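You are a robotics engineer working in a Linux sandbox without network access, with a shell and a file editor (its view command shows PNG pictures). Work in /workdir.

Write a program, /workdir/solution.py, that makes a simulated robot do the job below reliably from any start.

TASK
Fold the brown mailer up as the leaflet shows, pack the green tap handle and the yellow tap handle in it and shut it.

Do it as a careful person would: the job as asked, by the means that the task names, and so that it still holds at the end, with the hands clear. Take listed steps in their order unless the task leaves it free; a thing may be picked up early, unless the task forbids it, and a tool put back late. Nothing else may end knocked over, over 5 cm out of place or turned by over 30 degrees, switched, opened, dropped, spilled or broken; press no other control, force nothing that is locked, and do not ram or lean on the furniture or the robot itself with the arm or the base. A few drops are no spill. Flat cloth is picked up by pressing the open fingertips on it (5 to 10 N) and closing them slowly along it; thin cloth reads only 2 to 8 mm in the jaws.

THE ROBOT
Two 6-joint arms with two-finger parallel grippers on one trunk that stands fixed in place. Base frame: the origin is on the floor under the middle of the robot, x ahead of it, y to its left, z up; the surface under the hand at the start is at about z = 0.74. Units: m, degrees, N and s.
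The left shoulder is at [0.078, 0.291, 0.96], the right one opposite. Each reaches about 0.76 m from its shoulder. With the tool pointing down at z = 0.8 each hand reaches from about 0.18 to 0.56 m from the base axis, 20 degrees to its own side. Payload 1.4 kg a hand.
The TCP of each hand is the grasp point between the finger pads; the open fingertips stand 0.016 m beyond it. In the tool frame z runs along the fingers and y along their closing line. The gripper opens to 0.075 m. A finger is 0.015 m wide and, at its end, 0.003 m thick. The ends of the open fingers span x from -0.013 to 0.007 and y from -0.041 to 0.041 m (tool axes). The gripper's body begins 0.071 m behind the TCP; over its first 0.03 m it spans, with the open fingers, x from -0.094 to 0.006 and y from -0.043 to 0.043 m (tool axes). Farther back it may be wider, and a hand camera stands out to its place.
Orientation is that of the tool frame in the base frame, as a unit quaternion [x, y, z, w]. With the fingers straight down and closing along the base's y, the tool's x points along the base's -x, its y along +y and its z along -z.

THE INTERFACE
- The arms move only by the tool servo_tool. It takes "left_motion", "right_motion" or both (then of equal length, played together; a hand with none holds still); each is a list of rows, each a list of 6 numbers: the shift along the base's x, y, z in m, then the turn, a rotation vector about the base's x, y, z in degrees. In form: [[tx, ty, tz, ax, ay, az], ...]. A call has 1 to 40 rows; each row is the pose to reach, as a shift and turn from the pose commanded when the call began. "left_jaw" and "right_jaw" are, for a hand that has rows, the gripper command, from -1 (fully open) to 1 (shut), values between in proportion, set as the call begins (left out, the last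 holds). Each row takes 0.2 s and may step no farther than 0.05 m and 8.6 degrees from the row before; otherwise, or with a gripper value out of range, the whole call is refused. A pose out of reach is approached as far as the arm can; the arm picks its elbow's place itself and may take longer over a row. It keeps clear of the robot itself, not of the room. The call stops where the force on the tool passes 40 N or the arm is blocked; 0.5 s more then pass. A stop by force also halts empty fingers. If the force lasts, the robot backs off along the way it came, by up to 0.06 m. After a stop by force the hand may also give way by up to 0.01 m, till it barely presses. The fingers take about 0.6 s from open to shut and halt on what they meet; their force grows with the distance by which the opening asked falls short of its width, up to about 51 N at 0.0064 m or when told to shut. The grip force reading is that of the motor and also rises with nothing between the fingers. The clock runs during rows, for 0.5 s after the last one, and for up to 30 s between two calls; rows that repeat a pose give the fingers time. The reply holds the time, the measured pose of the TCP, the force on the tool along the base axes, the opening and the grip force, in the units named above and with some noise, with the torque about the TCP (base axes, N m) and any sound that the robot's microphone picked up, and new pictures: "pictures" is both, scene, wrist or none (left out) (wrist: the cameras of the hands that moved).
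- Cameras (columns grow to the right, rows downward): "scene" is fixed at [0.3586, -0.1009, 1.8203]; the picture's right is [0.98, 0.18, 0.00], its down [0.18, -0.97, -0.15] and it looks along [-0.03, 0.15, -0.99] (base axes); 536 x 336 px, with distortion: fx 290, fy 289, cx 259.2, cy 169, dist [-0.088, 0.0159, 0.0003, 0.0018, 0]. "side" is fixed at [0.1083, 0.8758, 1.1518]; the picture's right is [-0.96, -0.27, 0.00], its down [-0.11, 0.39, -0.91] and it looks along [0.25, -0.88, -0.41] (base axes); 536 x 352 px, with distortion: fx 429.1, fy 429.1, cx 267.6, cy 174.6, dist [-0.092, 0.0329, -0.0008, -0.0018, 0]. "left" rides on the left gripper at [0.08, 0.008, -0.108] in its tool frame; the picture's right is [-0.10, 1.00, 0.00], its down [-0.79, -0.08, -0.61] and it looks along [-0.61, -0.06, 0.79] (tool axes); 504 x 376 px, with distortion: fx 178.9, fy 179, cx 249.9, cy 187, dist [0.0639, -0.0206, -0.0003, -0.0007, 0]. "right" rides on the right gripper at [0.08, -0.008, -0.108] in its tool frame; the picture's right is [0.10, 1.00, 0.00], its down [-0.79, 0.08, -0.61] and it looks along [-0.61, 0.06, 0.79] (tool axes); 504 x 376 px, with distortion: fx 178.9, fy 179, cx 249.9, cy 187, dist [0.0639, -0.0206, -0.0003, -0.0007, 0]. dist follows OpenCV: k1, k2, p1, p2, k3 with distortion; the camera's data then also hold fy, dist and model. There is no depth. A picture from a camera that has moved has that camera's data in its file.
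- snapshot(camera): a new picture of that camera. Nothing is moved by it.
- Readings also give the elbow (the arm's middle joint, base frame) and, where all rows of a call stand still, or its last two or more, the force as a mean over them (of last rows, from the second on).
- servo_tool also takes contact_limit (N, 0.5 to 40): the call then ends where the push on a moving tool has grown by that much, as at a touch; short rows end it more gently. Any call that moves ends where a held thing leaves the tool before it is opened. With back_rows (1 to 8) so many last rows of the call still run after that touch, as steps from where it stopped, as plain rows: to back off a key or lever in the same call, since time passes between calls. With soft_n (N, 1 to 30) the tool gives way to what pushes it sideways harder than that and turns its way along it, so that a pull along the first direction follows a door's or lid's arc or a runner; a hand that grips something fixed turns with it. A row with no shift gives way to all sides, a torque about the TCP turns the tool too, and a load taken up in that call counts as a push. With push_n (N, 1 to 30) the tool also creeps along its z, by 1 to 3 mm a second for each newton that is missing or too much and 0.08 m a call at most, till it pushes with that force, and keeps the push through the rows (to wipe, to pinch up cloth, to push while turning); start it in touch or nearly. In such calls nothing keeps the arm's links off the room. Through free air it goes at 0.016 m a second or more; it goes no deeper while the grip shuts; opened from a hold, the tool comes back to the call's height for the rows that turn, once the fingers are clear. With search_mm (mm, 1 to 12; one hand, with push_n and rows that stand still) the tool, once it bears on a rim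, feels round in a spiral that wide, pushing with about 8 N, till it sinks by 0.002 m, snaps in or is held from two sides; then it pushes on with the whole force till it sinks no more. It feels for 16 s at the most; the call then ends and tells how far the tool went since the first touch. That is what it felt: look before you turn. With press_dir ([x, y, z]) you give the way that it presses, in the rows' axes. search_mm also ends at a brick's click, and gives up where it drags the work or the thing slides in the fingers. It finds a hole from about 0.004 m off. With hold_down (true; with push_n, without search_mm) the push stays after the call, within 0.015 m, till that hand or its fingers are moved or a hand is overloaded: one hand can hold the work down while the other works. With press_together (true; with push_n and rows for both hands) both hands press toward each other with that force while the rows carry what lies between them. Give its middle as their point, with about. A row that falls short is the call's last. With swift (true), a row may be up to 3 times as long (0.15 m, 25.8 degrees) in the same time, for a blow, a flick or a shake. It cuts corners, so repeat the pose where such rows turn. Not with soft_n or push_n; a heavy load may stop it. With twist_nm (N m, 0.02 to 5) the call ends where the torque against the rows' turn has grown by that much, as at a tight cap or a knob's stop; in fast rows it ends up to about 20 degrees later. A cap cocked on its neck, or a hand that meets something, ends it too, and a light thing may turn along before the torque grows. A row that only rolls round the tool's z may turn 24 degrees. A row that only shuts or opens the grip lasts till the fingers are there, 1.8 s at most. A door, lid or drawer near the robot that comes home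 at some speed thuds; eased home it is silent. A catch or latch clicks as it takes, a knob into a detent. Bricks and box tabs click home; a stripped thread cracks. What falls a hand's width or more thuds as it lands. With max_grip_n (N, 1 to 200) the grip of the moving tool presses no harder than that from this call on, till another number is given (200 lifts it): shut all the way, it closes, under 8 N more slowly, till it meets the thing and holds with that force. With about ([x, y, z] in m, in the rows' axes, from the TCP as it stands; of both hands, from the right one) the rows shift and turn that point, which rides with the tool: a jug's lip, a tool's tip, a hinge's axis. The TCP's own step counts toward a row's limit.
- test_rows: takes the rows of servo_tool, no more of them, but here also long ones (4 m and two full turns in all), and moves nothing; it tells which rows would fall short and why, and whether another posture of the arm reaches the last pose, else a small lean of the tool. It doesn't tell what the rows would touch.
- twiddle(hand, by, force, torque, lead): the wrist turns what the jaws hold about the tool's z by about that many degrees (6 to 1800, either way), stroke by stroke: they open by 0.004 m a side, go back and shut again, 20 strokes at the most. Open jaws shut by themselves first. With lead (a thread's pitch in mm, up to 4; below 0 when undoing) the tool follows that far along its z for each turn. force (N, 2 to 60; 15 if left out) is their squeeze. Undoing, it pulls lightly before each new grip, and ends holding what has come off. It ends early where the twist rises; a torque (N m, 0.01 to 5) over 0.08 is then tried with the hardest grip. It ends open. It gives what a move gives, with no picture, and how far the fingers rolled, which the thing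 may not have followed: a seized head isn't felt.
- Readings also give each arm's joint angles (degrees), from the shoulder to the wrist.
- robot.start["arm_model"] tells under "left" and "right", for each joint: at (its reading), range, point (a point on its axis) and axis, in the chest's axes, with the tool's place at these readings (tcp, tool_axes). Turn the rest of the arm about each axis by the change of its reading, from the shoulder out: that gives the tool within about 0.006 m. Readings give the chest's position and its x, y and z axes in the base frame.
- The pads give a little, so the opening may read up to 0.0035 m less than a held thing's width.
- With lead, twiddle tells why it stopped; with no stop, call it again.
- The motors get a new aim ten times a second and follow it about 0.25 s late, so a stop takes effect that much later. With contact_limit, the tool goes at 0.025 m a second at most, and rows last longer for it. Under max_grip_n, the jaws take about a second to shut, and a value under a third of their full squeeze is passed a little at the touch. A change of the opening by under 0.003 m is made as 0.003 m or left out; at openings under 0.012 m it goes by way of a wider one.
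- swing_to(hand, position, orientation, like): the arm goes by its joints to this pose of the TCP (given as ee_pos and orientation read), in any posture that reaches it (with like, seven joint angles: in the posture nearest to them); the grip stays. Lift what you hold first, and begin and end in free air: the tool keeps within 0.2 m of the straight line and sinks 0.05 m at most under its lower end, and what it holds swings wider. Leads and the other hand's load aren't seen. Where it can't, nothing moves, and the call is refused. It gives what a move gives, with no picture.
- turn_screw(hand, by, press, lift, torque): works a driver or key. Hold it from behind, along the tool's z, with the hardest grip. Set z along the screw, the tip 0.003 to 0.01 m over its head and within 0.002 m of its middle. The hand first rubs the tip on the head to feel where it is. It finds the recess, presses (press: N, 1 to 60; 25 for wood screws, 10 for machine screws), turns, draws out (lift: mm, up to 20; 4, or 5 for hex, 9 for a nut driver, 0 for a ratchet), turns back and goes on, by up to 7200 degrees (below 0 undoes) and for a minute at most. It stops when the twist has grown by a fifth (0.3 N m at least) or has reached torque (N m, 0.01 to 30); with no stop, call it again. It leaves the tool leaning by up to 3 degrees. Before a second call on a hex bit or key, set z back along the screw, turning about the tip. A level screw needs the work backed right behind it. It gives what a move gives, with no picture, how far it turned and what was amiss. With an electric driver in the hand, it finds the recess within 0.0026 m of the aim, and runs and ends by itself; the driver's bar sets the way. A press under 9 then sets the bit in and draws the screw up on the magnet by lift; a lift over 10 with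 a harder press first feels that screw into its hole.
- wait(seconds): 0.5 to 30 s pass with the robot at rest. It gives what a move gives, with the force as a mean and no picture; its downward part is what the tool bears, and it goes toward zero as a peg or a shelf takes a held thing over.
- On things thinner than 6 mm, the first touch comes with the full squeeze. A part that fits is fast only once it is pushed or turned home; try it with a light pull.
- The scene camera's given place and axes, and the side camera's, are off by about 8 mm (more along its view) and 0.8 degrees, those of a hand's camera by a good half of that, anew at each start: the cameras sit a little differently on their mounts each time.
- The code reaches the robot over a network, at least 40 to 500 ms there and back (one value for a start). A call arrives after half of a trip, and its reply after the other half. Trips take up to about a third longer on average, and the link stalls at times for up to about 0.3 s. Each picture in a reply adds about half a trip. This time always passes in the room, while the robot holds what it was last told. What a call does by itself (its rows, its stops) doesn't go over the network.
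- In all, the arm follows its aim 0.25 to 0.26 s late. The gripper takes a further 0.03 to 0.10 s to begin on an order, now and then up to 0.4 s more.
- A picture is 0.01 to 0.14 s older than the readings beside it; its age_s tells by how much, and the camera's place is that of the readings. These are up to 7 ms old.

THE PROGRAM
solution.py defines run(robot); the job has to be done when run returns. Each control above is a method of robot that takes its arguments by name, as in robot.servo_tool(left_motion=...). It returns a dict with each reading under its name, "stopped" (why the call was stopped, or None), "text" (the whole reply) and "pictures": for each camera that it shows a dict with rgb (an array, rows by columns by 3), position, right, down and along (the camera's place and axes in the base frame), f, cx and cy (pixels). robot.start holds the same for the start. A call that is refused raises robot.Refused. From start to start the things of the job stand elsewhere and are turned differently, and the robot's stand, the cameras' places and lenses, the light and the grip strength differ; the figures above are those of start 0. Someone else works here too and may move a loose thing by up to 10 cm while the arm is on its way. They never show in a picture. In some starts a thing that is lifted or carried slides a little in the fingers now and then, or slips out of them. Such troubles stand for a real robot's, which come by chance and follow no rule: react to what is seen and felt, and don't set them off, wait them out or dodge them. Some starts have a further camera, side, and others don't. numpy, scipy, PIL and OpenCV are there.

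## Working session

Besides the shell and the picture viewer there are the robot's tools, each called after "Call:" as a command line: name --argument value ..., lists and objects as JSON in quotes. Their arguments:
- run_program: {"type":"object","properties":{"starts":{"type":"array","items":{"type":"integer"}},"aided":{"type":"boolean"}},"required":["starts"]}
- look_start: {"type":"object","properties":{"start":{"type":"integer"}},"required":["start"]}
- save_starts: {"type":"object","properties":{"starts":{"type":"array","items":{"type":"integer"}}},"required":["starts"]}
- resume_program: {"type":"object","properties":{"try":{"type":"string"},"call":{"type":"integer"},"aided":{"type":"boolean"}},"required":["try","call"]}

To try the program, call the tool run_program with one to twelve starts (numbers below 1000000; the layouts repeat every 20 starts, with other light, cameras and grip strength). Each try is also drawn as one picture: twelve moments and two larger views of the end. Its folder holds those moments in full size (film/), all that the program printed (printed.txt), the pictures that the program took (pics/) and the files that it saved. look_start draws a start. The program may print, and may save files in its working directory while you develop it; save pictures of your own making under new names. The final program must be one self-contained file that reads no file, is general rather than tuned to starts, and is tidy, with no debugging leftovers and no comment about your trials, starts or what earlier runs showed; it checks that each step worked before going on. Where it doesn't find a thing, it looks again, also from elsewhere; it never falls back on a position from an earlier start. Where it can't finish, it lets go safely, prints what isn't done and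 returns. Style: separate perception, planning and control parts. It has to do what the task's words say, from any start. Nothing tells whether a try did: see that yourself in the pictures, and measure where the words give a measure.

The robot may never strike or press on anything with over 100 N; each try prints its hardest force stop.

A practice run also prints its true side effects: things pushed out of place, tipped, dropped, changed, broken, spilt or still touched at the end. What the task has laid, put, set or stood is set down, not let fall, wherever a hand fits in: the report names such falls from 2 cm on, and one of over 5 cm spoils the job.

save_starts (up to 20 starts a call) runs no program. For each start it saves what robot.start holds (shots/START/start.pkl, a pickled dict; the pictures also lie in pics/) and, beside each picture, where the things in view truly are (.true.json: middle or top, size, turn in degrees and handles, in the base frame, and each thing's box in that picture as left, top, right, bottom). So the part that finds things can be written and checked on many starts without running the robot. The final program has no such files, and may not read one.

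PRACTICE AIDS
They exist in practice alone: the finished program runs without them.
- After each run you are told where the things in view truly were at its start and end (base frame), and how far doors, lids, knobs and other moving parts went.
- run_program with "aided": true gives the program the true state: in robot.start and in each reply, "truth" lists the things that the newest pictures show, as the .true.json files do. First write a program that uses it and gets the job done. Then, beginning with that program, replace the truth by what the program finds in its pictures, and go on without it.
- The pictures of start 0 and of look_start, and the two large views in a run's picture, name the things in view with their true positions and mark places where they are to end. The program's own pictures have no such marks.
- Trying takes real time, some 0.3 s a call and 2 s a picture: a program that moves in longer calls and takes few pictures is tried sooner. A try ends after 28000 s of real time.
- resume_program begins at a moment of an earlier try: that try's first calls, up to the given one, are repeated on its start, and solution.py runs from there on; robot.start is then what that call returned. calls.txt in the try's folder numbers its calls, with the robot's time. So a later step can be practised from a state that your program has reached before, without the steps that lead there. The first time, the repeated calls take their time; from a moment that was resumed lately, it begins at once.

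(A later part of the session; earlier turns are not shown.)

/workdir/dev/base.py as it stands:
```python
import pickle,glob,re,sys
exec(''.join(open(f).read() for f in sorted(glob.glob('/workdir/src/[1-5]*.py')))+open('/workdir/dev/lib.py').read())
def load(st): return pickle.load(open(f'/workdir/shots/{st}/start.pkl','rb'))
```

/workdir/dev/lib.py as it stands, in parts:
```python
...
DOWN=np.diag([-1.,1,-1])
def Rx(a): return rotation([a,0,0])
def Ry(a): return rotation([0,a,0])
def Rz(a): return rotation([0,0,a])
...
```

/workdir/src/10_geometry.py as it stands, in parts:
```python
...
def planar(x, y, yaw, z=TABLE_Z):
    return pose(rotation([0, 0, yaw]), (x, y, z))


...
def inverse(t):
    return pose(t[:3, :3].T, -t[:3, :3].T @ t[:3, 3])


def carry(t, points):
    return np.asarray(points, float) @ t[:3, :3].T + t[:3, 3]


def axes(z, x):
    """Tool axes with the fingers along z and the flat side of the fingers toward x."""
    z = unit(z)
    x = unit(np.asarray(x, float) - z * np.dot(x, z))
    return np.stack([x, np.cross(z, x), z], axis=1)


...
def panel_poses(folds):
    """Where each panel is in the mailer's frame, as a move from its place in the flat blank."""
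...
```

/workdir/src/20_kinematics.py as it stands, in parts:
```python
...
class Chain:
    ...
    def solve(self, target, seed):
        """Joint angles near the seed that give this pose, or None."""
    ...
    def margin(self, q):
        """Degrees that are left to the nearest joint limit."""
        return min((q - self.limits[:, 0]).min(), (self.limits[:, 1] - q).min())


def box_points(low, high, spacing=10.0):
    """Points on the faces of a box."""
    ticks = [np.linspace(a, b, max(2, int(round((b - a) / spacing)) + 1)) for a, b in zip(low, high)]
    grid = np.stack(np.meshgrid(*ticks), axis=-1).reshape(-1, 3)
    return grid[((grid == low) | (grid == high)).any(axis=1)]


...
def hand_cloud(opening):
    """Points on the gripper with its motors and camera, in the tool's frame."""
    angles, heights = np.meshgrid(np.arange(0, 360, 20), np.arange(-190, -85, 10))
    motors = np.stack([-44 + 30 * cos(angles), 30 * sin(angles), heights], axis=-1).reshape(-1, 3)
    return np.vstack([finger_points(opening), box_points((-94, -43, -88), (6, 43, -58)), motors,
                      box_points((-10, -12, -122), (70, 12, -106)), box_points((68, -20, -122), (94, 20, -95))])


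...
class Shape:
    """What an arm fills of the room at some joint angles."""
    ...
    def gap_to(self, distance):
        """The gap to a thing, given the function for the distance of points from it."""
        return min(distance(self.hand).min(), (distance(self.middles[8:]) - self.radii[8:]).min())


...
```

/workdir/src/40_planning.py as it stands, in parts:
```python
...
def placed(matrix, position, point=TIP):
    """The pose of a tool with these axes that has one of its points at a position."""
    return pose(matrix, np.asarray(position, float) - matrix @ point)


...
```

Call:
run_program --starts '[3]' --aided true

```text
start 3: the program ran to its end; ended at 103 s after 45 calls; force stops 0; side effects: handle box is still touched; picture: runs/035_start3/film.png
truly, at the start (base frame, m): brown mailer middle [0.368, 0.042, 0.741], turned -90.0 degrees; green tap handle middle [0.475, 0.423, 0.749], turned -91.0 degrees; brown mailer inside top [0.372, 0.042, 0.743], turned -90.0 degrees; yellow tap handle middle [0.566, -0.192, 0.749], turned -173.0 degrees; brown mailer left wall top middle [0.368, 0.21, 0.741], turned to -0.0 degrees (shut 90.0, open 0.0); brown mailer left outer wall middle [0.368, 0.176, 0.741], turned to -0.0 degrees (shut 90.0, open 0.0); brown mailer left inner wall middle [0.368, 0.243, 0.741], turned to -0.0 degrees (shut 90.0, open 0.0); brown mailer left front ear middle [0.287, 0.165, 0.741], turned to -0.0 degrees (shut 90.0, open 0.0); brown mailer left back ear middle [0.449, 0.165, 0.741], turned to 0.0 degrees (shut 90.0, open 0.0); brown mailer front wall middle [0.286, 0.042, 0.741], turned to 0.0 degrees (shut 90.0, open 0.0); brown mailer back wall middle [0.45, 0.042, 0.741], turned to -0.0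 degrees (shut 90.0, open 0.0); brown mailer left lid wing middle [0.53, 0.157, 0.741], turned to 0.0 degrees (shut 90.0, open 0.0); brown mailer lid middle [0.531, 0.043, 0.741], turned to -0.0 degrees (shut 90.0, open 0.0); brown mailer right front ear middle [0.288, -0.08, 0.741], turned to -0.0 degrees (shut 90.0, open 0.0); brown mailer right outer wall middle [0.368, -0.092, 0.741], turned to -0.0 degrees (shut 90.0, open 0.0); brown mailer right inner wall middle [0.368, -0.158, 0.741], turned to -0.0 degrees (shut 90.0, open 0.0)
truly, at the end (base frame, m): brown mailer middle [0.37, 0.041, 0.741], turned -90.0 degrees; green tap handle middle [0.475, 0.423, 0.749], turned -91.0 degrees; brown mailer inside top [0.374, 0.041, 0.743], turned -90.0 degrees; yellow tap handle middle [0.566, -0.192, 0.749], turned -173.0 degrees; brown mailer right lid wing middle [0.531, -0.069, 0.76], turned to 37.3 degrees (shut 90.0, open 0.0); brown mailer right back ear middle [0.45, -0.081, 0.743], turned to 0.0 degrees (shut 90.0, open 0.0); brown mailer front wall middle [0.288, 0.042, 0.742], turned to 0.0 degrees (shut 90.0, open 0.0); brown mailer back wall middle [0.452, 0.041, 0.743], turned to 2.2 degrees (shut 90.0, open 0.0); brown mailer left outer wall middle [0.37, 0.175, 0.742], turned to 0.0 degrees (shut 90.0, open 0.0); brown mailer left front ear middle [0.29, 0.164, 0.742], turned to 0.0 degrees (shut 90.0, open 0.0); brown mailer left back ear middle [0.451, 0.164, 0.743], turned to 0.1 degrees (shut 90.0, open 0.0); brown mailer lid middle [0.532, 0.041, 0.746], turned to 0.5 degrees (shut 90.0, open 0.0); brown mailer right outer wall middle [0.369, -0.093, 0.741], turned to 0.0 degrees (shut 90.0, open 0.0); brown mailer left wall top middle [0.371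, 0.209, 0.742], turned to -0.0 degrees (shut 90.0, open 0.0); brown mailer right wall top middle [0.369, -0.126, 0.742], turned to -0.0 degrees (shut 90.0, open 0.0); brown mailer right front ear middle [0.289, -0.081, 0.742], turned to 0.0 degrees (shut 90.0, open 0.0)
truly, parts that move: brown mailer left wall top turns from 90 (shut) to 0 (open) degrees: -0 at the start, -0 to -0 on the way, -0 at the end; brown mailer left outer wall turns from 90 (shut) to 0 (open) degrees: -0 at the start, -0 to -0 on the way, 0 at the end; brown mailer left inner wall turns from 90 (shut) to 0 (open) degrees: -0 at the start, -0 to -0 on the way, -0 at the end; brown mailer left front ear turns from 90 (shut) to 0 (open) degrees: -0 at the start, -0 to -0 on the way, 0 at the end; brown mailer left back ear turns from 90 (shut) to 0 (open) degrees: 0 at the start, 0 to 0.1 on the way, 0.1 at the end; brown mailer front wall turns from 90 (shut) to 0 (open) degrees: 0 at the start, 0 to 0 on the way, 0 at the end; brown mailer back wall turns from 90 (shut) to 0 (open) degrees: -0 at the start, -0 to 8.8 on the way, 2.2 at the end; brown mailer left lid wing turns from 90 (shut) to 0 (open) degrees: 0 at the start, 0 to 0.2 on the way, 0.2 at the end
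pushed  M=[369.0, 42.0, 742.0],0.0,t0 [ 164.5 -136.9   -2.4] [ 4.5 -4.4 -0.3]
arc Rw=27 M=[369.0, 42.0, 742.0],0.0,t0 [167.4 -88.4  43.8] [  2.1 -40.8 -16.7]
rel Rw=27 M=[369.0, 42.0, 742.0],0.0,t0 [ 168.5 -152.1   47.3] [0.5 0.1 1.6]
under Rw=47 M=[370.0, 42.0, 741.0],0.0,t0 [ 156.6 -104.4    3.4] [-6.5  4.7 -0.5]
push10 B=3 Rw=56 M=[370.0, 42.0, 741.0],0.0,t0 [ 146.6 -100.7   10. ] [-2.4  6.5  6.2]
push25 B=9 lid=2 Rw=58 M=[370.0, 42.0, 741.0],0.0,t0 [ 139.6 -100.    22.3] [-8.1 14.7 14.6]
push45 B=2 Rw=37 M=[370.0, 42.0, 741.0],0.0,t0 [118.5 -97.2  44.2] [-7.4 12.9 14.5]
push70 B=2 Rw=37 M=[370.0, 42.0, 741.0],0.0,t0 [ 79.5 -81.3  70. ] [-1.4  0.8  0. ]
push90 B=2 Rw=37 M=[370.0, 42.0, 741.0],0.0,t0 [ 53.8 -74.3  61.5] [-0.7  0.8  0.5]
push105 B=2 Rw=37 M=[370.0, 42.0, 741.0],0.0,t0 [ 41.3 -69.4  53.4] [-2.3 -0.5  0.7]
rel B=2 Rw=37 M=[370.0, 41.0, 741.0],0.0,t0 [100.  -88.1  63.9] [-0.5 -0.2  0.1]
```

```bash
cd /workdir/dev && cat > design.py <<'EOF'
"""offline clearance tool; the acting hand is the left one, the holder the right one (mirrored pose)"""
from base import *
from scipy.optimize import minimize
from scipy.ndimage import distance_transform_edt as edt
S0=load(3);ARM={h:Arm(h,S0) for h in HANDS}
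SDF={}
for n,(_,_,_,o) in PANELS.items():
    m=np.zeros((1280,1280),np.uint8);cv2.fillPoly(m,[np.int32(np.round((np.array([c[:2] for c in o])+320)*2))],1)
    SDF[n]=((edt(1-m)-edt(m))/2).astype(np.float32)
def panel_gap(name,t,P):
    p=carry(inverse(t),P);ij=np.clip(np.round((p[:,:2]+320)*2).astype(int),0,1279)
    a=SDF[name][ij[:,1],ij[:,0]];b=np.abs(p[:,2]-1.5)-1.5
    return np.hypot(np.maximum(a,0),np.maximum(b,0))+np.minimum(np.maximum(a,b),0)
def att(out,back=0,spin=0): return Ry(back)@Rx(-out)@Rz(-spin)@DOWN
MIR=np.diag([1.,-1,1,1])
def mirror(t): return MIR@t@MIR
@lru_cache
def dense(o):
    return np.vstack([hand_cloud(o),box_points((-94,-43,-88),(6,43,-58),5),box_points((68,-20,-122),(94,20,-95),5)])
def ik(h,t,seed=None):
    ch=ARM[h].chain
    for sd in ([seed] if seed is not None else [])+[ARM[h].q,ARM[h].q*[0,1,1,.3,1,0]]:
        q=ch.solve(t,sd)
        if q is not None and ch.margin(q)>-40: return q
def crossing(name,t,T,o):
    """depth by which a panel cuts through the solid hand"""
    c=np.array([[*p[:2],1.5] for p in PANELS[name][3]])
    return 0
def gaps(tool,o,folds,x,other=None,skip=(),leaf=None,y=0,near=14):
    M=planar(x,y,0);c=dense(int(o));P=carry(tool,c);g={}
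    far=c[:,2]<16-near
    for n,t in panel_poses(folds).items():
        if n in skip: continue
        d=panel_gap(n,t,P[far]).min()
        if d<25: g[n]=d
    g['table']=P[c[:,2]<-20,2].min()
    q=ik('left',M@tool)
    if q is None: g['joint']=-50;return g
    sh=Shape(ARM['left'].chain,q,o);g['joint']=ARM['left'].chain.margin(q);g['trunk']=sh.gap_to(trunk_distance)
    g['table']=min(g['table'],(sh.middles[:,2]-sh.radii).min()-740)
    leaf=leaf or max(580,x+275 if folds.get('back',0)<80 else 0)
    g['leaf']=sh.gap_to(lambda p:np.maximum((leaf-p[:,0])*cos(25)+(p[:,2]-740)*sin(25),p[:,2]-1010))
    if other is not None:
        q2=ik('right',M@mirror(other[0]))
        g['arm']=sh.gap(Shape(ARM['right'].chain,q2,other[1])) if q2 is not None else -99
    return g
def fmt(g,lim=20): return ' '.join(f"{k.replace('left ','L').replace('right ','R')}={v:.0f}" for k,v in sorted(g.items(),key=lambda kv:kv[1]) if v<lim)
def worst(gs): return {k:min(g[k] for g in gs if k in g) for k in {k for g in gs for k in g}}
def report(label,tool,o,folds,xs,**k): print(label,fmt(worst([gaps(tool,o,folds,x,**k) for x in xs])))
def best(label,make,start,o,folds,xs,pull=0.002,**k):
    def cost(p):
        g=worst([gaps(make(*p),o,folds,x,**k) for x in xs])
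        return sum(np.exp(-min(v,40)/5) for v in g.values())+pull*((p-start)**2).sum()/100
    start=np.array(start,float)
    r=minimize(cost,start,method='Nelder-Mead',options=dict(initial_simplex=np.vstack([start,start+12*np.eye(len(start))]),maxfev=120,xatol=1,fatol=1e-3))
    report(f'{label} {np.round(r.x).astype(int).tolist()}:',make(*r.x),o,folds,xs,**k);return r.x
EOF
cat > d1.py <<'EOF'
from design import *
xs=(305,380)
HOLD=(placed(att(38,0,90),[-2,20,3]),75)
report('holder',HOLD[0],75,{'back':92},xs)
# pinch on the wing
for gam in (30,40):
  for psi in (0,20,-15):
    print('gamma',gam,'psi',psi)
    flat=placed(axes([-sin(-psi),-cos(psi),0],[-1,0,0]),[168,91.9+30,1.5],(0,0,0))
    for b in (0,45,70,90):
        f={'back':b,'left wing':gam};t=panel_poses(f)['left wing']@flat
        report(f'  b{b}',t,3,f,xs,other=HOLD,skip=('left wing',))
HOLD=(placed(att(38,0,90),[-53,15,3]),50)
report('holder2',HOLD[0],50,{'back':172,'lid':-80},xs)
p=(60,20,0)
for b,lid in((45,0),(60,0),(75,0),(96,-43),(110,-45),(135,-55),(172,-80)):
    f={'back':b,'lid':lid,'left wing':25}
    c=carry(panel_poses(f)['back'],[51.5+52,88,-1])
    p=best(f'b{b}',lambda o,k,s:placed(att(o,k,s),c,(7,0,16)),p,0,f,xs,other=HOLD)
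EOF
time python3 d1.py
```

```text
holder lid=-1 back=-1 Lwing=7 floor=8 front=11 tuck=17
gamma 30 psi 0
  b0 leaf=1 table=8
  b45 
  b70 joint=12
  b90 joint=-36 trunk=-22
gamma 30 psi 20
  b0 table=5
  b45 joint=-4 Linner=14 Ltop=15 table=17 Louter=19
  b70 joint=-50 Linner=-1 table=2 Ltop=6 Louter=10
  b90 joint=-50 table=-12 Linner=-1 Louter=-1 Ltop=-1
gamma 30 psi -15
  b0 leaf=-51 joint=-50 table=-5
  b45 
  b70 
  b90 joint=9
gamma 40 psi 0
  b0 leaf=13
  b45 
  b70 joint=11
  b90 joint=-50
gamma 40 psi 20
  b0 
  b45 joint=5
  b70 joint=-50 Linner=5 table=8 Ltop=8 Louter=10
  b90 joint=-50 table=-12 Linner=-1 Louter=-1 Ltop=-1
gamma 40 psi -15
  b0 joint=-50 leaf=-39 table=8
  b45 
  b70 
  b90 joint=4 trunk=10
holder2 lid=-1 tuck=-0 floor=8 front=8 Lwing=8 back=14
b45 [76, 8, 8]: Lback ear=-1 back=1 Lwing=4 lid=9 joint=13 table=13
b60 [79, 13, 13]: Lback ear=-1 back=2 Lwing=6 joint=9 lid=10 table=17
b75 [63, 33, 20]: Lback ear=3 back=3 Lwing=6 lid=8 joint=15 table=16
b96 [72, 23, 28]: Lback ear=3 back=3 Lwing=6 lid=9 leaf=14 joint=15
b110 [61, 30, 36]: Lback ear=6 back=7 Lwing=7 lid=9 leaf=12
b135 [39, 31, 53]: Lwing=9 lid=9 back=11 Lback ear=11 joint=17
b172 [18, 20, 35]: lid=11 Lwing=12 back=13 Lback ear=14 floor=17
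real	0m9.440s
user	0m9.151s
sys	0m0.324s
```

```bash
cd /workdir; ls; wc -l src/*.py dev/*.py; cat mk.sh; cat src/10_geometry.py
```

```text
dev
mk.sh
pics
runs
shots
solution.py
src
start0
tab.py
v
  155 src/10_geometry.py
  129 src/20_kinematics.py
  177 src/30_perception.py
   27 src/35_calibration.py
   46 src/40_planning.py
  172 src/50_control.py
   18 dev/a1.py
   31 dev/a2.py
   19 dev/a3.py
   14 dev/a4.py
   29 dev/a5.py
   10 dev/a6.py
   17 dev/a7.py
   20 dev/a8.py
    3 dev/base.py
   19 dev/d1.py
   56 dev/design.py
   43 dev/dry.py
   15 dev/e1.py
   34 dev/e10.py
   24 dev/e11.py
   32 dev/e12.py
   34 dev/e13.py
   23 dev/e14.py
   33 dev/e15.py
   35 dev/e16.py
   25 dev/e2.py
   10 dev/e3.py
   29 dev/e4.py
   13 dev/e5.py
   38 dev/e6.py
   27 dev/e7.py
   13 dev/e8.py
   38 dev/e9.py
   41 dev/fit0.py
   24 dev/grid.py
   25 dev/kin0.py
   14 dev/l.py
   64 dev/lib.py
   62 dev/lib0.py
   55 dev/rect.py
   18 dev/sheet.py
   11 dev/top.py
 1722 total
#!/bin/bash
cd /workdir; cat src/[1-5]*.py dev/lib.py "$@" > solution.py; cp runs/*/cal_*.pkl dev/ 2>/dev/null; python3 -c "import ast;ast.parse(open('solution.py').read())"
from functools import lru_cache

import cv2
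import numpy as np
from scipy.ndimage import gaussian_filter1d, map_coordinates
from scipy.optimize import least_squares
from scipy.spatial import cKDTree


class Trouble(Exception):
    """A step cannot be done or did not work."""


# ======================================================================================
# Geometry: lengths in mm, angles in degrees, poses as 4 x 4 matrices
# ======================================================================================

HANDS = ("left", "right")
SIDE = {"left": 1, "right": -1}
OTHER = {"left": "right", "right": "left"}
TABLE_Z = 740.0


def sin(angle):
    return np.sin(np.radians(angle))


def cos(angle):
    return np.cos(np.radians(angle))


def wrap(angle):
    return (angle + 180.0) % 360.0 - 180.0


def unit(v):
    v = np.asarray(v, float)
    return v / (np.linalg.norm(v, axis=-1, keepdims=True) + 1e-12)


def rotation(vector):
    """Rotation matrix of a rotation vector."""
    return cv2.Rodrigues(np.radians(np.asarray(vector, float)))[0]


def rotation_vector(matrix):
    m = matrix[:3, :3]
    v = np.array([m[2, 1] - m[1, 2], m[0, 2] - m[2, 0], m[1, 0] - m[0, 1]]) / 2
    s, c = np.linalg.norm(v), (np.trace(m) - 1) / 2
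    if c < -0.99:
        return np.degrees(cv2.Rodrigues(np.ascontiguousarray(m))[0].ravel())
    return np.degrees(v * (np.arctan2(s, c) / s if s > 1e-9 else 1.0))


def pose(matrix=None, position=(0, 0, 0)):
    t = np.eye(4)
    if matrix is not None:
        t[:3, :3] = matrix
    t[:3, 3] = position
    return t


def planar(x, y, yaw, z=TABLE_Z):
    return pose(rotation([0, 0, yaw]), (x, y, z))


def yaw_of(t):
    return np.degrees(np.arctan2(t[1, 0], t[0, 0]))


def turn_about(point, vector):
    r = rotation(vector)
    return pose(r, point - r @ point)


def inverse(t):
    return pose(t[:3, :3].T, -t[:3, :3].T @ t[:3, 3])


def carry(t, points):
    return np.asarray(points, float) @ t[:3, :3].T + t[:3, 3]


def axes(z, x):
    """Tool axes with the fingers along z and the flat side of the fingers toward x."""
    z = unit(z)
    x = unit(np.asarray(x, float) - z * np.dot(x, z))
    return np.stack([x, np.cross(z, x), z], axis=1)


# ======================================================================================
# The mailer. Its frame: origin on the table under the middle of the floor panel,
# x toward the lid, y along the long side, z up.
# ======================================================================================

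CARD = 3.0
FRONT_X, BACK_X, LID_X, TUCK_X, BLANK_END = -51.5, 51.5, 112.6, 212.2, 266.5
EAR_Y, WING_Y, OUTER_Y, TOP_Y, INNER_Y, RIM_Y = 99.9, 91.9, 103.3, 164.3, 171.1, 230.0
FRONT_EDGE = -113.0
CUT, FOLD = True, False


def mailer_panels():
    """name: (parent, point on the crease, axis of the crease, outline), parents first."""
    def whole(half, closing):
        back = [(x, -y, half[i - 1][2] if i else closing) for i, (x, y, _) in enumerate(half)]
        return half + back[::-1]

    panels = {
        "floor": (None, None, None, whole([(FRONT_X, OUTER_Y, FOLD), (BACK_X, OUTER_Y, FOLD)], FOLD)),
        "front": ("floor", (FRONT_X, 0), (0, 1), whole(
            [(-102.5, 2, CUT), (-104, 5.5, CUT), (-107.5, 9.3, CUT), (FRONT_EDGE, 11, CUT),
             (FRONT_EDGE, EAR_Y, FOLD), (FRONT_X, EAR_Y, FOLD)], CUT)),
        "back": ("floor", (BACK_X, 0), (0, -1), whole([(BACK_X, EAR_Y, FOLD), (LID_X, EAR_Y, FOLD)], FOLD)),
        "lid": ("back", (LID_X, 0), (0, -1), whole([(LID_X, WING_Y, FOLD), (TUCK_X, WING_Y, FOLD)], FOLD)),
        "tuck": ("lid", (TUCK_X, 0), (0, -1), whole(
            [(TUCK_X, 88.5, CUT), (248, 88.5, CUT), (256, 85, CUT), (263, 78, CUT), (BLANK_END, 68, CUT)], FOLD)),
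    }
    sided = {
        "front ear": ("front", EAR_Y, [(-111.5, EAR_Y, CUT), (-111, 123, CUT), (-96, 146, CUT), (-58, 146, CUT),
                                       (-55, 143, CUT), (-55, EAR_Y, FOLD)]),
        "back ear": ("back", EAR_Y, [(55, EAR_Y, CUT), (55, 143, CUT), (58, 146, CUT), (95, 146, CUT),
                                     (109.5, 124, CUT), (110.5, EAR_Y, FOLD)]),
        "wing": ("lid", WING_Y, [(115, WING_Y, CUT), (116, 101, CUT), (120, 112, CUT), (127, 122, CUT),
                                 (137, 131, CUT), (147, 138, CUT), (157, 144, CUT), (187, 144, CUT),
                                 (205.5, WING_Y, FOLD)]),
        "outer": ("floor", OUTER_Y, [(-52.5, OUTER_Y, CUT), (-52.5, TOP_Y, FOLD), (52.5, TOP_Y, CUT),
                                     (52.5, OUTER_Y, FOLD)]),
        "top": ("outer", TOP_Y, [(-48.5, TOP_Y, CUT), (-48.3, INNER_Y, FOLD), (48.3, INNER_Y, CUT),
                                 (48.5, TOP_Y, FOLD)]),
        "inner": ("top", INNER_Y, [(-48.3, INNER_Y, CUT), (-46, RIM_Y, CUT), (-10, RIM_Y, CUT), (-9, 233.5, CUT),
                                   (9, 233.5, CUT), (10, RIM_Y, CUT), (46, RIM_Y, CUT), (48.3, INNER_Y, FOLD)]),
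    }
    for hand, s in SIDE.items():
        for name, (parent, y, outline) in sided.items():
            parent = parent if parent in panels else f"{hand} {parent}"
            panels[f"{hand} {name}"] = (parent, (0, s * y), (s, 0), [(u, s * v, cut) for u, v, cut in outline])
    return panels


PANELS = mailer_panels()


def panel_poses(folds):
    """Where each panel is in the mailer's frame, as a move from its place in the flat blank."""
    poses = {}
    for name, (parent, point, axis, _) in PANELS.items():
        if parent is None:
            poses[name] = np.eye(4)
        else:
            poses[name] = poses[parent] @ turn_about(np.array([*point, CARD / 2]),
                                                     np.array([*axis, 0.0]) * folds.get(name, 0.0))
    return poses
```

```bash
cd /workdir; cat src/20_kinematics.py src/40_planning.py src/50_control.py
```

```text
# ======================================================================================
# Kinematics
# ======================================================================================

JOINTS = [0, 1, 3, 4, 5, 6]
TIP_Z = 16.0
JAW_SPAN = 75.0


class Chain:
    """An arm's kinematics, from the model that the robot gives of itself."""

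    def __init__(self, model, chest):
        self.rest = np.array(model["at"])[JOINTS]
        self.limits = np.array(model["range"])[JOINTS]
        self.points = carry(chest, np.array(model["point"])[JOINTS] * 1000)
        self.axes = unit(np.array(model["axis"])[JOINTS]) @ chest[:3, :3].T
        x, _, z = model["tool_axes"]
        self.tool = chest @ pose(axes(z, x), np.array(model["tcp"]) * 1000)

    def joints(self, q):
        """The tool's pose, and a point on each joint's axis and that axis."""
        r, t = np.eye(3), np.zeros(3)
        points, directions = np.empty((6, 3)), np.empty((6, 3))
        for i in range(6):
            points[i], directions[i] = r @ self.points[i] + t, r @ self.axes[i]
            r = r @ rotation(self.axes[i] * (q[i] - self.rest[i]))
            t = points[i] - r @ self.points[i]
        return pose(r, t) @ self.tool, points, directions

    def forward(self, q):
        return self.joints(q)[0]

    def jacobian(self, q, point=(0, 0, 0)):
        """Shift (mm) of a point of the tool and turn (radians) for a radian of each joint."""
        tool, points, directions = self.joints(q)
        return tool, np.vstack([np.cross(directions, carry(tool, point) - points).T, directions.T])

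    def weight(self, q):
        """Roughly the torque (N mm) that the arm's weight puts on each joint."""
        tool, points, directions = self.joints(q)
        middles = np.array([(points[1] + points[2]) / 2, (points[2] + points[3]) / 2, points[4],
                            carry(tool, (-30, 0, -100))])
        borne = np.arange(6)[:, None] <= [1, 2, 3, 5]
        return (np.cross(directions[:, None], middles - points[:, None])[..., 2] * borne) @ [-13.7, -9.8, -4.9, -7.8]

    def solve(self, target, seed):
        """Joint angles near the seed that give this pose, or None."""
        q = np.array(seed, float)
        weight = np.array([1, 1, 1, 200, 200, 200.0])
        for _ in range(40):
            tool, jacobian = self.jacobian(q)
            error = weight * np.r_[target[:3, 3] - tool[:3, 3],
                                   np.radians(rotation_vector(target[:3, :3] @ tool[:3, :3].T))]
            if np.abs(error).max() < 0.01:
                return q
            a = jacobian * weight[:, None]
            step = np.degrees(np.linalg.solve(a.T @ a + np.eye(6), a.T @ error))
            q += step * min(1.0, 20.0 / np.abs(step).max())
        return None

    def margin(self, q):
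        """Degrees that are left to the nearest joint limit."""
        return min((q - self.limits[:, 0]).min(), (self.limits[:, 1] - q).min())


def box_points(low, high, spacing=10.0):
    """Points on the faces of a box."""
    ticks = [np.linspace(a, b, max(2, int(round((b - a) / spacing)) + 1)) for a, b in zip(low, high)]
    grid = np.stack(np.meshgrid(*ticks), axis=-1).reshape(-1, 3)
    return grid[((grid == low) | (grid == high)).any(axis=1)]


def finger_points(opening):
    """Points on both fingers, in the tool's frame."""
    profile = np.array([(16, -4, 2.3), (0, -19, 4.9), (-10, -29, 6.8), (-30, -50, 14), (-40, -68, 18.5),
                        (-50, -94, 23), (-58, -94, 24)])
    points = []
    for z in np.r_[np.arange(16, -10, -3.0), np.arange(-10, -59, -6.0)]:
        heel, thick = (np.interp(-z, -profile[:, 0], profile[:, k]) for k in (1, 2))
        for x in np.linspace(heel, 7, int((7 - heel) / (3 if z > -10 else 7)) + 2):
            points += [(x, s * (opening / 2 + t), z) for s in (1, -1) for t in (0, thick)]
    return np.array(points)


@lru_cache
def hand_cloud(opening):
    """Points on the gripper with its motors and camera, in the tool's frame."""
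    angles, heights = np.meshgrid(np.arange(0, 360, 20), np.arange(-190, -85, 10))
    motors = np.stack([-44 + 30 * cos(angles), 30 * sin(angles), heights], axis=-1).reshape(-1, 3)
    return np.vstack([finger_points(opening), box_points((-94, -43, -88), (6, 43, -58)), motors,
                      box_points((-10, -12, -122), (70, 12, -106)), box_points((68, -20, -122), (94, 20, -95))])


def link_balls(chain, q):
    """Middles and radii of balls that cover the arm's links and wrist motors."""
    _, points, directions = chain.joints(q)
    middles = [*np.linspace(points[1], points[2], 8), *np.linspace(points[2], points[3], 10),
               points[3] + 15 * directions[3], points[3] - 15 * directions[3],
               *(points[4] + reach * directions[4] for reach in (-40, -15, 10, 32))]
    return np.array(middles), np.array([45.0] * 8 + [40.0] * 12 + [38.0] * 4)


class Shape:
    """What an arm fills of the room at some joint angles."""

    def __init__(self, chain, q, opening):
        self.hand = carry(chain.forward(q), hand_cloud(int(round(opening / 5)) * 5))
        self.middles, self.radii = link_balls(chain, q)

    def gap(self, other):
        tree = cKDTree(other.hand)
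        return min(tree.query(self.hand, distance_upper_bound=60)[0].min(),
                   (tree.query(self.middles)[0] - self.radii).min(),
                   (cKDTree(self.hand).query(other.middles)[0] - other.radii).min(),
                   (np.linalg.norm(self.middles[:, None] - other.middles, axis=2)
                    - self.radii[:, None] - other.radii).min())

    def gap_to(self, distance):
        """The gap to a thing, given the function for the distance of points from it."""
        return min(distance(self.hand).min(), (distance(self.middles[8:]) - self.radii[8:]).min())


def trunk_distance(points):
    """Distance from the space that the robot keeps free before its trunk."""
    beyond = np.stack([points[:, 0] - 165.0, points[:, 2] - 915.0, np.abs(points[:, 1]) - 450.0], axis=1)
    return np.linalg.norm(np.maximum(beyond, 0), axis=1) + np.minimum(beyond.max(axis=1), 0)


# ======================================================================================
# Planning
# ======================================================================================

TIP = np.array([0.0, 0.0, TIP_Z])


class Step:
    """A pose of the tool, and the force with which the fingertips are to push there."""

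    def __init__(self, tool, push=(0, 0, 0)):
        self.pose = tool
        self.push = np.asarray(push, float)


def placed(matrix, position, point=TIP):
    """The pose of a tool with these axes that has one of its points at a position."""
    return pose(matrix, np.asarray(position, float) - matrix @ point)


def shifted(t, shift):
    return pose(None, shift) @ t


def row_count(a, b, speed, spin, point=TIP):
    shift = np.linalg.norm(carry(b, point) - carry(a, point))
    turn = np.linalg.norm(rotation_vector(b[:3, :3] @ a[:3, :3].T))
    return max(1, int(np.ceil(max(shift / speed, turn / spin) - 1e-6)))


def subdivide(start, path, speed, spin):
    """The path in steps of one row, with the fingertips on straight lines."""
    steps = []
    for end in path:
        end = end if isinstance(end, Step) else Step(end)
        count = max(row_count(start.pose, end.pose, speed, spin),
                    int(np.ceil(np.linalg.norm(end.push - start.push) / 3 - 1e-6)))
        a, b = carry(start.pose, TIP), carry(end.pose, TIP)
        turn = rotation_vector(end.pose[:3, :3] @ start.pose[:3, :3].T)
        for share in np.arange(1, count + 1) / count:
            steps.append(Step(placed(rotation(turn * share) @ start.pose[:3, :3], a + (b - a) * share),
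                              start.push + (end.push - start.push) * share))
        start = end
    return steps


# ======================================================================================
# Control
# ======================================================================================

FRICTION_LAG = np.array([0.48, 0.5, 0.6, 0.85, 0.85, 0.85])
LAG_PER_TORQUE = np.array([0.1, 0.125, 0.09, 0.25, 1.2, 0.0]) / 1000
UNBORNE_WEIGHT = 0.03
JOINT_STIFFNESS = np.array([70.0, 70.0, 70.0, 20.0, 20.0, 10.0]) * 1000
ROW_SHIFT, ROW_TURN, MOST_ROWS = 48.0, 8.3, 40


def read_pose(reply, hand):
    x, y, z, w = unit(reply[f"{hand}_orientation"])
    v = np.array([x, y, z])
    matrix = (w * w - v @ v) * np.eye(3) + 2 * np.outer(v, v) + 2 * w * np.cross(np.eye(3), v)
    return pose(matrix, np.array(reply[f"{hand}_ee_pos"]) * 1000)


class Arm:
    """One arm: its readings, its errors as far as they are known, and what it was last told."""

    def __init__(self, name, start):
        self.name = name
        chest = pose(np.array(start["chest axes"]).T, np.array(start["chest position"]) * 1000)
        self.chain = Chain(start["arm_model"][name], chest)
        self.offsets = np.zeros(6)
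        self.mount = self.given_mount = inverse(read_pose(start, name)) @ View(name, start["pictures"][name]).given
        self.lags = np.array([FRICTION_LAG, FRICTION_LAG])
        self.read(start)
        self.give_in()

    def read(self, reply):
        coarse = np.array(reply[f"{self.name}_joint angles"])[JOINTS]
        fine = self.chain.solve(read_pose(reply, self.name), coarse)
        self.q = coarse if fine is None or np.abs(fine - coarse).max() > 1 else fine
        self.opening = reply[f"{self.name}_gripper_width"] * 1000
        self.force = np.array(reply[f"{self.name}_wrist_force"])

    def give_in(self):
        """The robot has taken the measured pose as its command."""
        self.aim, self.goal, self.push = self.q.copy(), self.q.copy(), np.zeros(3)

    @property
    def pose(self):
        return self.chain.forward(self.q + self.offsets)

    @property
    def target(self):
        return self.chain.forward(self.goal + self.offsets)

    @property
    def miss(self):
        """From where the fingertips are to where they are meant to be."""
        return carry(self.target, TIP) - carry(self.pose, TIP)

    def trace(self, steps):
        """Joint readings that put the true tool at each step's pose."""
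        goals, q = [], self.goal + self.offsets
        for step in steps:
            q = self.chain.solve(step.pose, q)
            if q is None or self.chain.margin(q - self.offsets) < 1.5:
                raise Trouble(f"the {self.name} arm cannot reach a pose that it needs")
            goals.append(q - self.offsets)
        return np.array(goals)

    def bend(self, q, push):
        """How far the soft joints must be commanded beyond their place to push with this force,
        and by how much more their friction then makes them trail."""
        torque, weight = self.chain.jacobian(q, TIP)[1][:3].T @ push, self.chain.weight(q)
        return (np.degrees((torque - UNBORNE_WEIGHT * weight) / JOINT_STIFFNESS),
                LAG_PER_TORQUE * np.abs(torque - weight))

    def lead(self, goals, steps, linger):
        """Commands for the rows: ahead of the goal by the friction's lag while a joint moves."""
        aims, bend = [], self.bend(self.goal, self.push)[0]
        was = self.goal if np.any(self.push) else self.q
        for goal, step in zip(goals, steps):
            before, (bend, lag) = bend, self.bend(goal, step.push)
            way = np.clip((goal - was) / 0.04 + np.clip((bend - before) / 0.1, -1, 1), -1, 1)
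            aims.append(goal + bend + way * (lag + np.where(way > 0, *self.lags)))
            was = goal
        aims += [aims[-1]] * linger + [was + bend]
        limits = self.chain.limits
        return np.clip(aims, limits[:, 0] + 0.3, limits[:, 1] - 0.3), way

    def learn(self, way):
        """After a move through free air, what is left of each joint's error is a lag misjudged."""
        for j in np.flatnonzero(np.abs(way) == 1):
            row = 0 if way[j] > 0 else 1
            self.lags[row, j] += 0.5 * np.clip((self.goal[j] - self.q[j]) * way[j], -0.4, 0.4)


class Rig:
    """Both arms and the cameras."""

    def __init__(self, robot):
        self.robot = robot
        self.reply = robot.start
        self.arms = {hand: Arm(hand, robot.start) for hand in HANDS}

    def call(self, control, **arguments):
        self.reply = getattr(self.robot, control)(**arguments)
        for arm in self.arms.values():
            arm.read(self.reply)
        return self.reply

    def look(self, camera):
        self.shot = self.robot.snapshot(camera=camera)
        view = View(camera, self.shot["pictures"][camera])
        if camera in self.arms:
            arm = self.arms[camera]
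            view.joints = arm.chain.solve(view.given @ inverse(arm.given_mount), arm.q)
            view.opening, view.pose = arm.opening, arm.chain.forward(view.joints + arm.offsets) @ arm.mount
        return view

    def move(self, paths, speed=30.0, spin=6.0, jaws=None, linger=1, free=False, **options):
        """Takes the hands along their paths of steps together; speed and spin are for one row."""
        steps = {hand: subdivide(Step(self.arms[hand].target, self.arms[hand].push), path, speed, spin)
                 for hand, path in paths.items()}
        count = max(map(len, steps.values()))
        aims, goals, ways = {}, {}, {}
        for hand, own in steps.items():
            arm = self.arms[hand]
            goals[hand] = arm.trace(own)
            aims[hand], ways[hand] = arm.lead(goals[hand], own, linger + count - len(own))
        for hand, opening in (jaws or {}).items():
            options[f"{hand}_jaw"] = float(np.clip(1 - 2 * opening / JAW_SPAN, -1, 1))
        self.play(aims, options)
        for hand, own in steps.items():
            arm = self.arms[hand]
            arm.goal, arm.push = goals[hand][-1], own[-1].push
            if free:
                arm.learn(ways[hand])

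    def play(self, aims, options):
        rows = [{hand: self.arms[hand].aim for hand in aims}]
        for i in range(len(next(iter(aims.values())))):
            last = rows[-1]
            parts = max(row_count(*map(self.arms[hand].chain.forward, (last[hand], aims[hand][i])),
                                  ROW_SHIFT, ROW_TURN, (0, 0, 0)) for hand in aims)
            rows += [{hand: last[hand] + (aims[hand][i] - last[hand]) * (k + 1) / parts for hand in aims}
                     for k in range(parts)]
        for first in range(1, len(rows), MOST_ROWS):
            chunk = rows[first:first + MOST_ROWS]
            for hand in aims:
                arm = self.arms[hand]
                origin = arm.chain.forward(arm.aim)
                options[f"{hand}_motion"] = [
                    [*(t[:3, 3] - origin[:3, 3]) / 1000, *rotation_vector(t[:3, :3] @ origin[:3, :3].T)]
                    for t in (arm.chain.forward(row[hand]) for row in chunk)]
                arm.aim = chunk[-1][hand]
            reply = self.call("servo_tool", **options)
            if reply["stopped"] or "out of reach" in reply["text"]:
                print([l for l in reply["text"].split("\n") if "reach" in l])
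                for hand in aims:
                    self.arms[hand].give_in()
                raise Trouble(f"a move ended early: {reply['stopped'] or 'out of reach'}")

    def settle(self, *hands, within=0.7):
        """Nudges hands that are in free air until they are where they are meant to be."""
        for _ in range(3):
            off = [hand for hand in hands if np.linalg.norm(self.arms[hand].miss) > within]
            if not off:
                return
            self.move({hand: [Step(self.arms[hand].target)] for hand in off}, linger=2, free=True)

    def grip(self, hand, opening, **options):
        """Opens or shuts the fingers while the arm holds still."""
        self.call("servo_tool", **{f"{hand}_motion": [[0.0] * 6] * 2,
                                   f"{hand}_jaw": float(np.clip(1 - 2 * opening / JAW_SPAN, -1, 1))}, **options)
```

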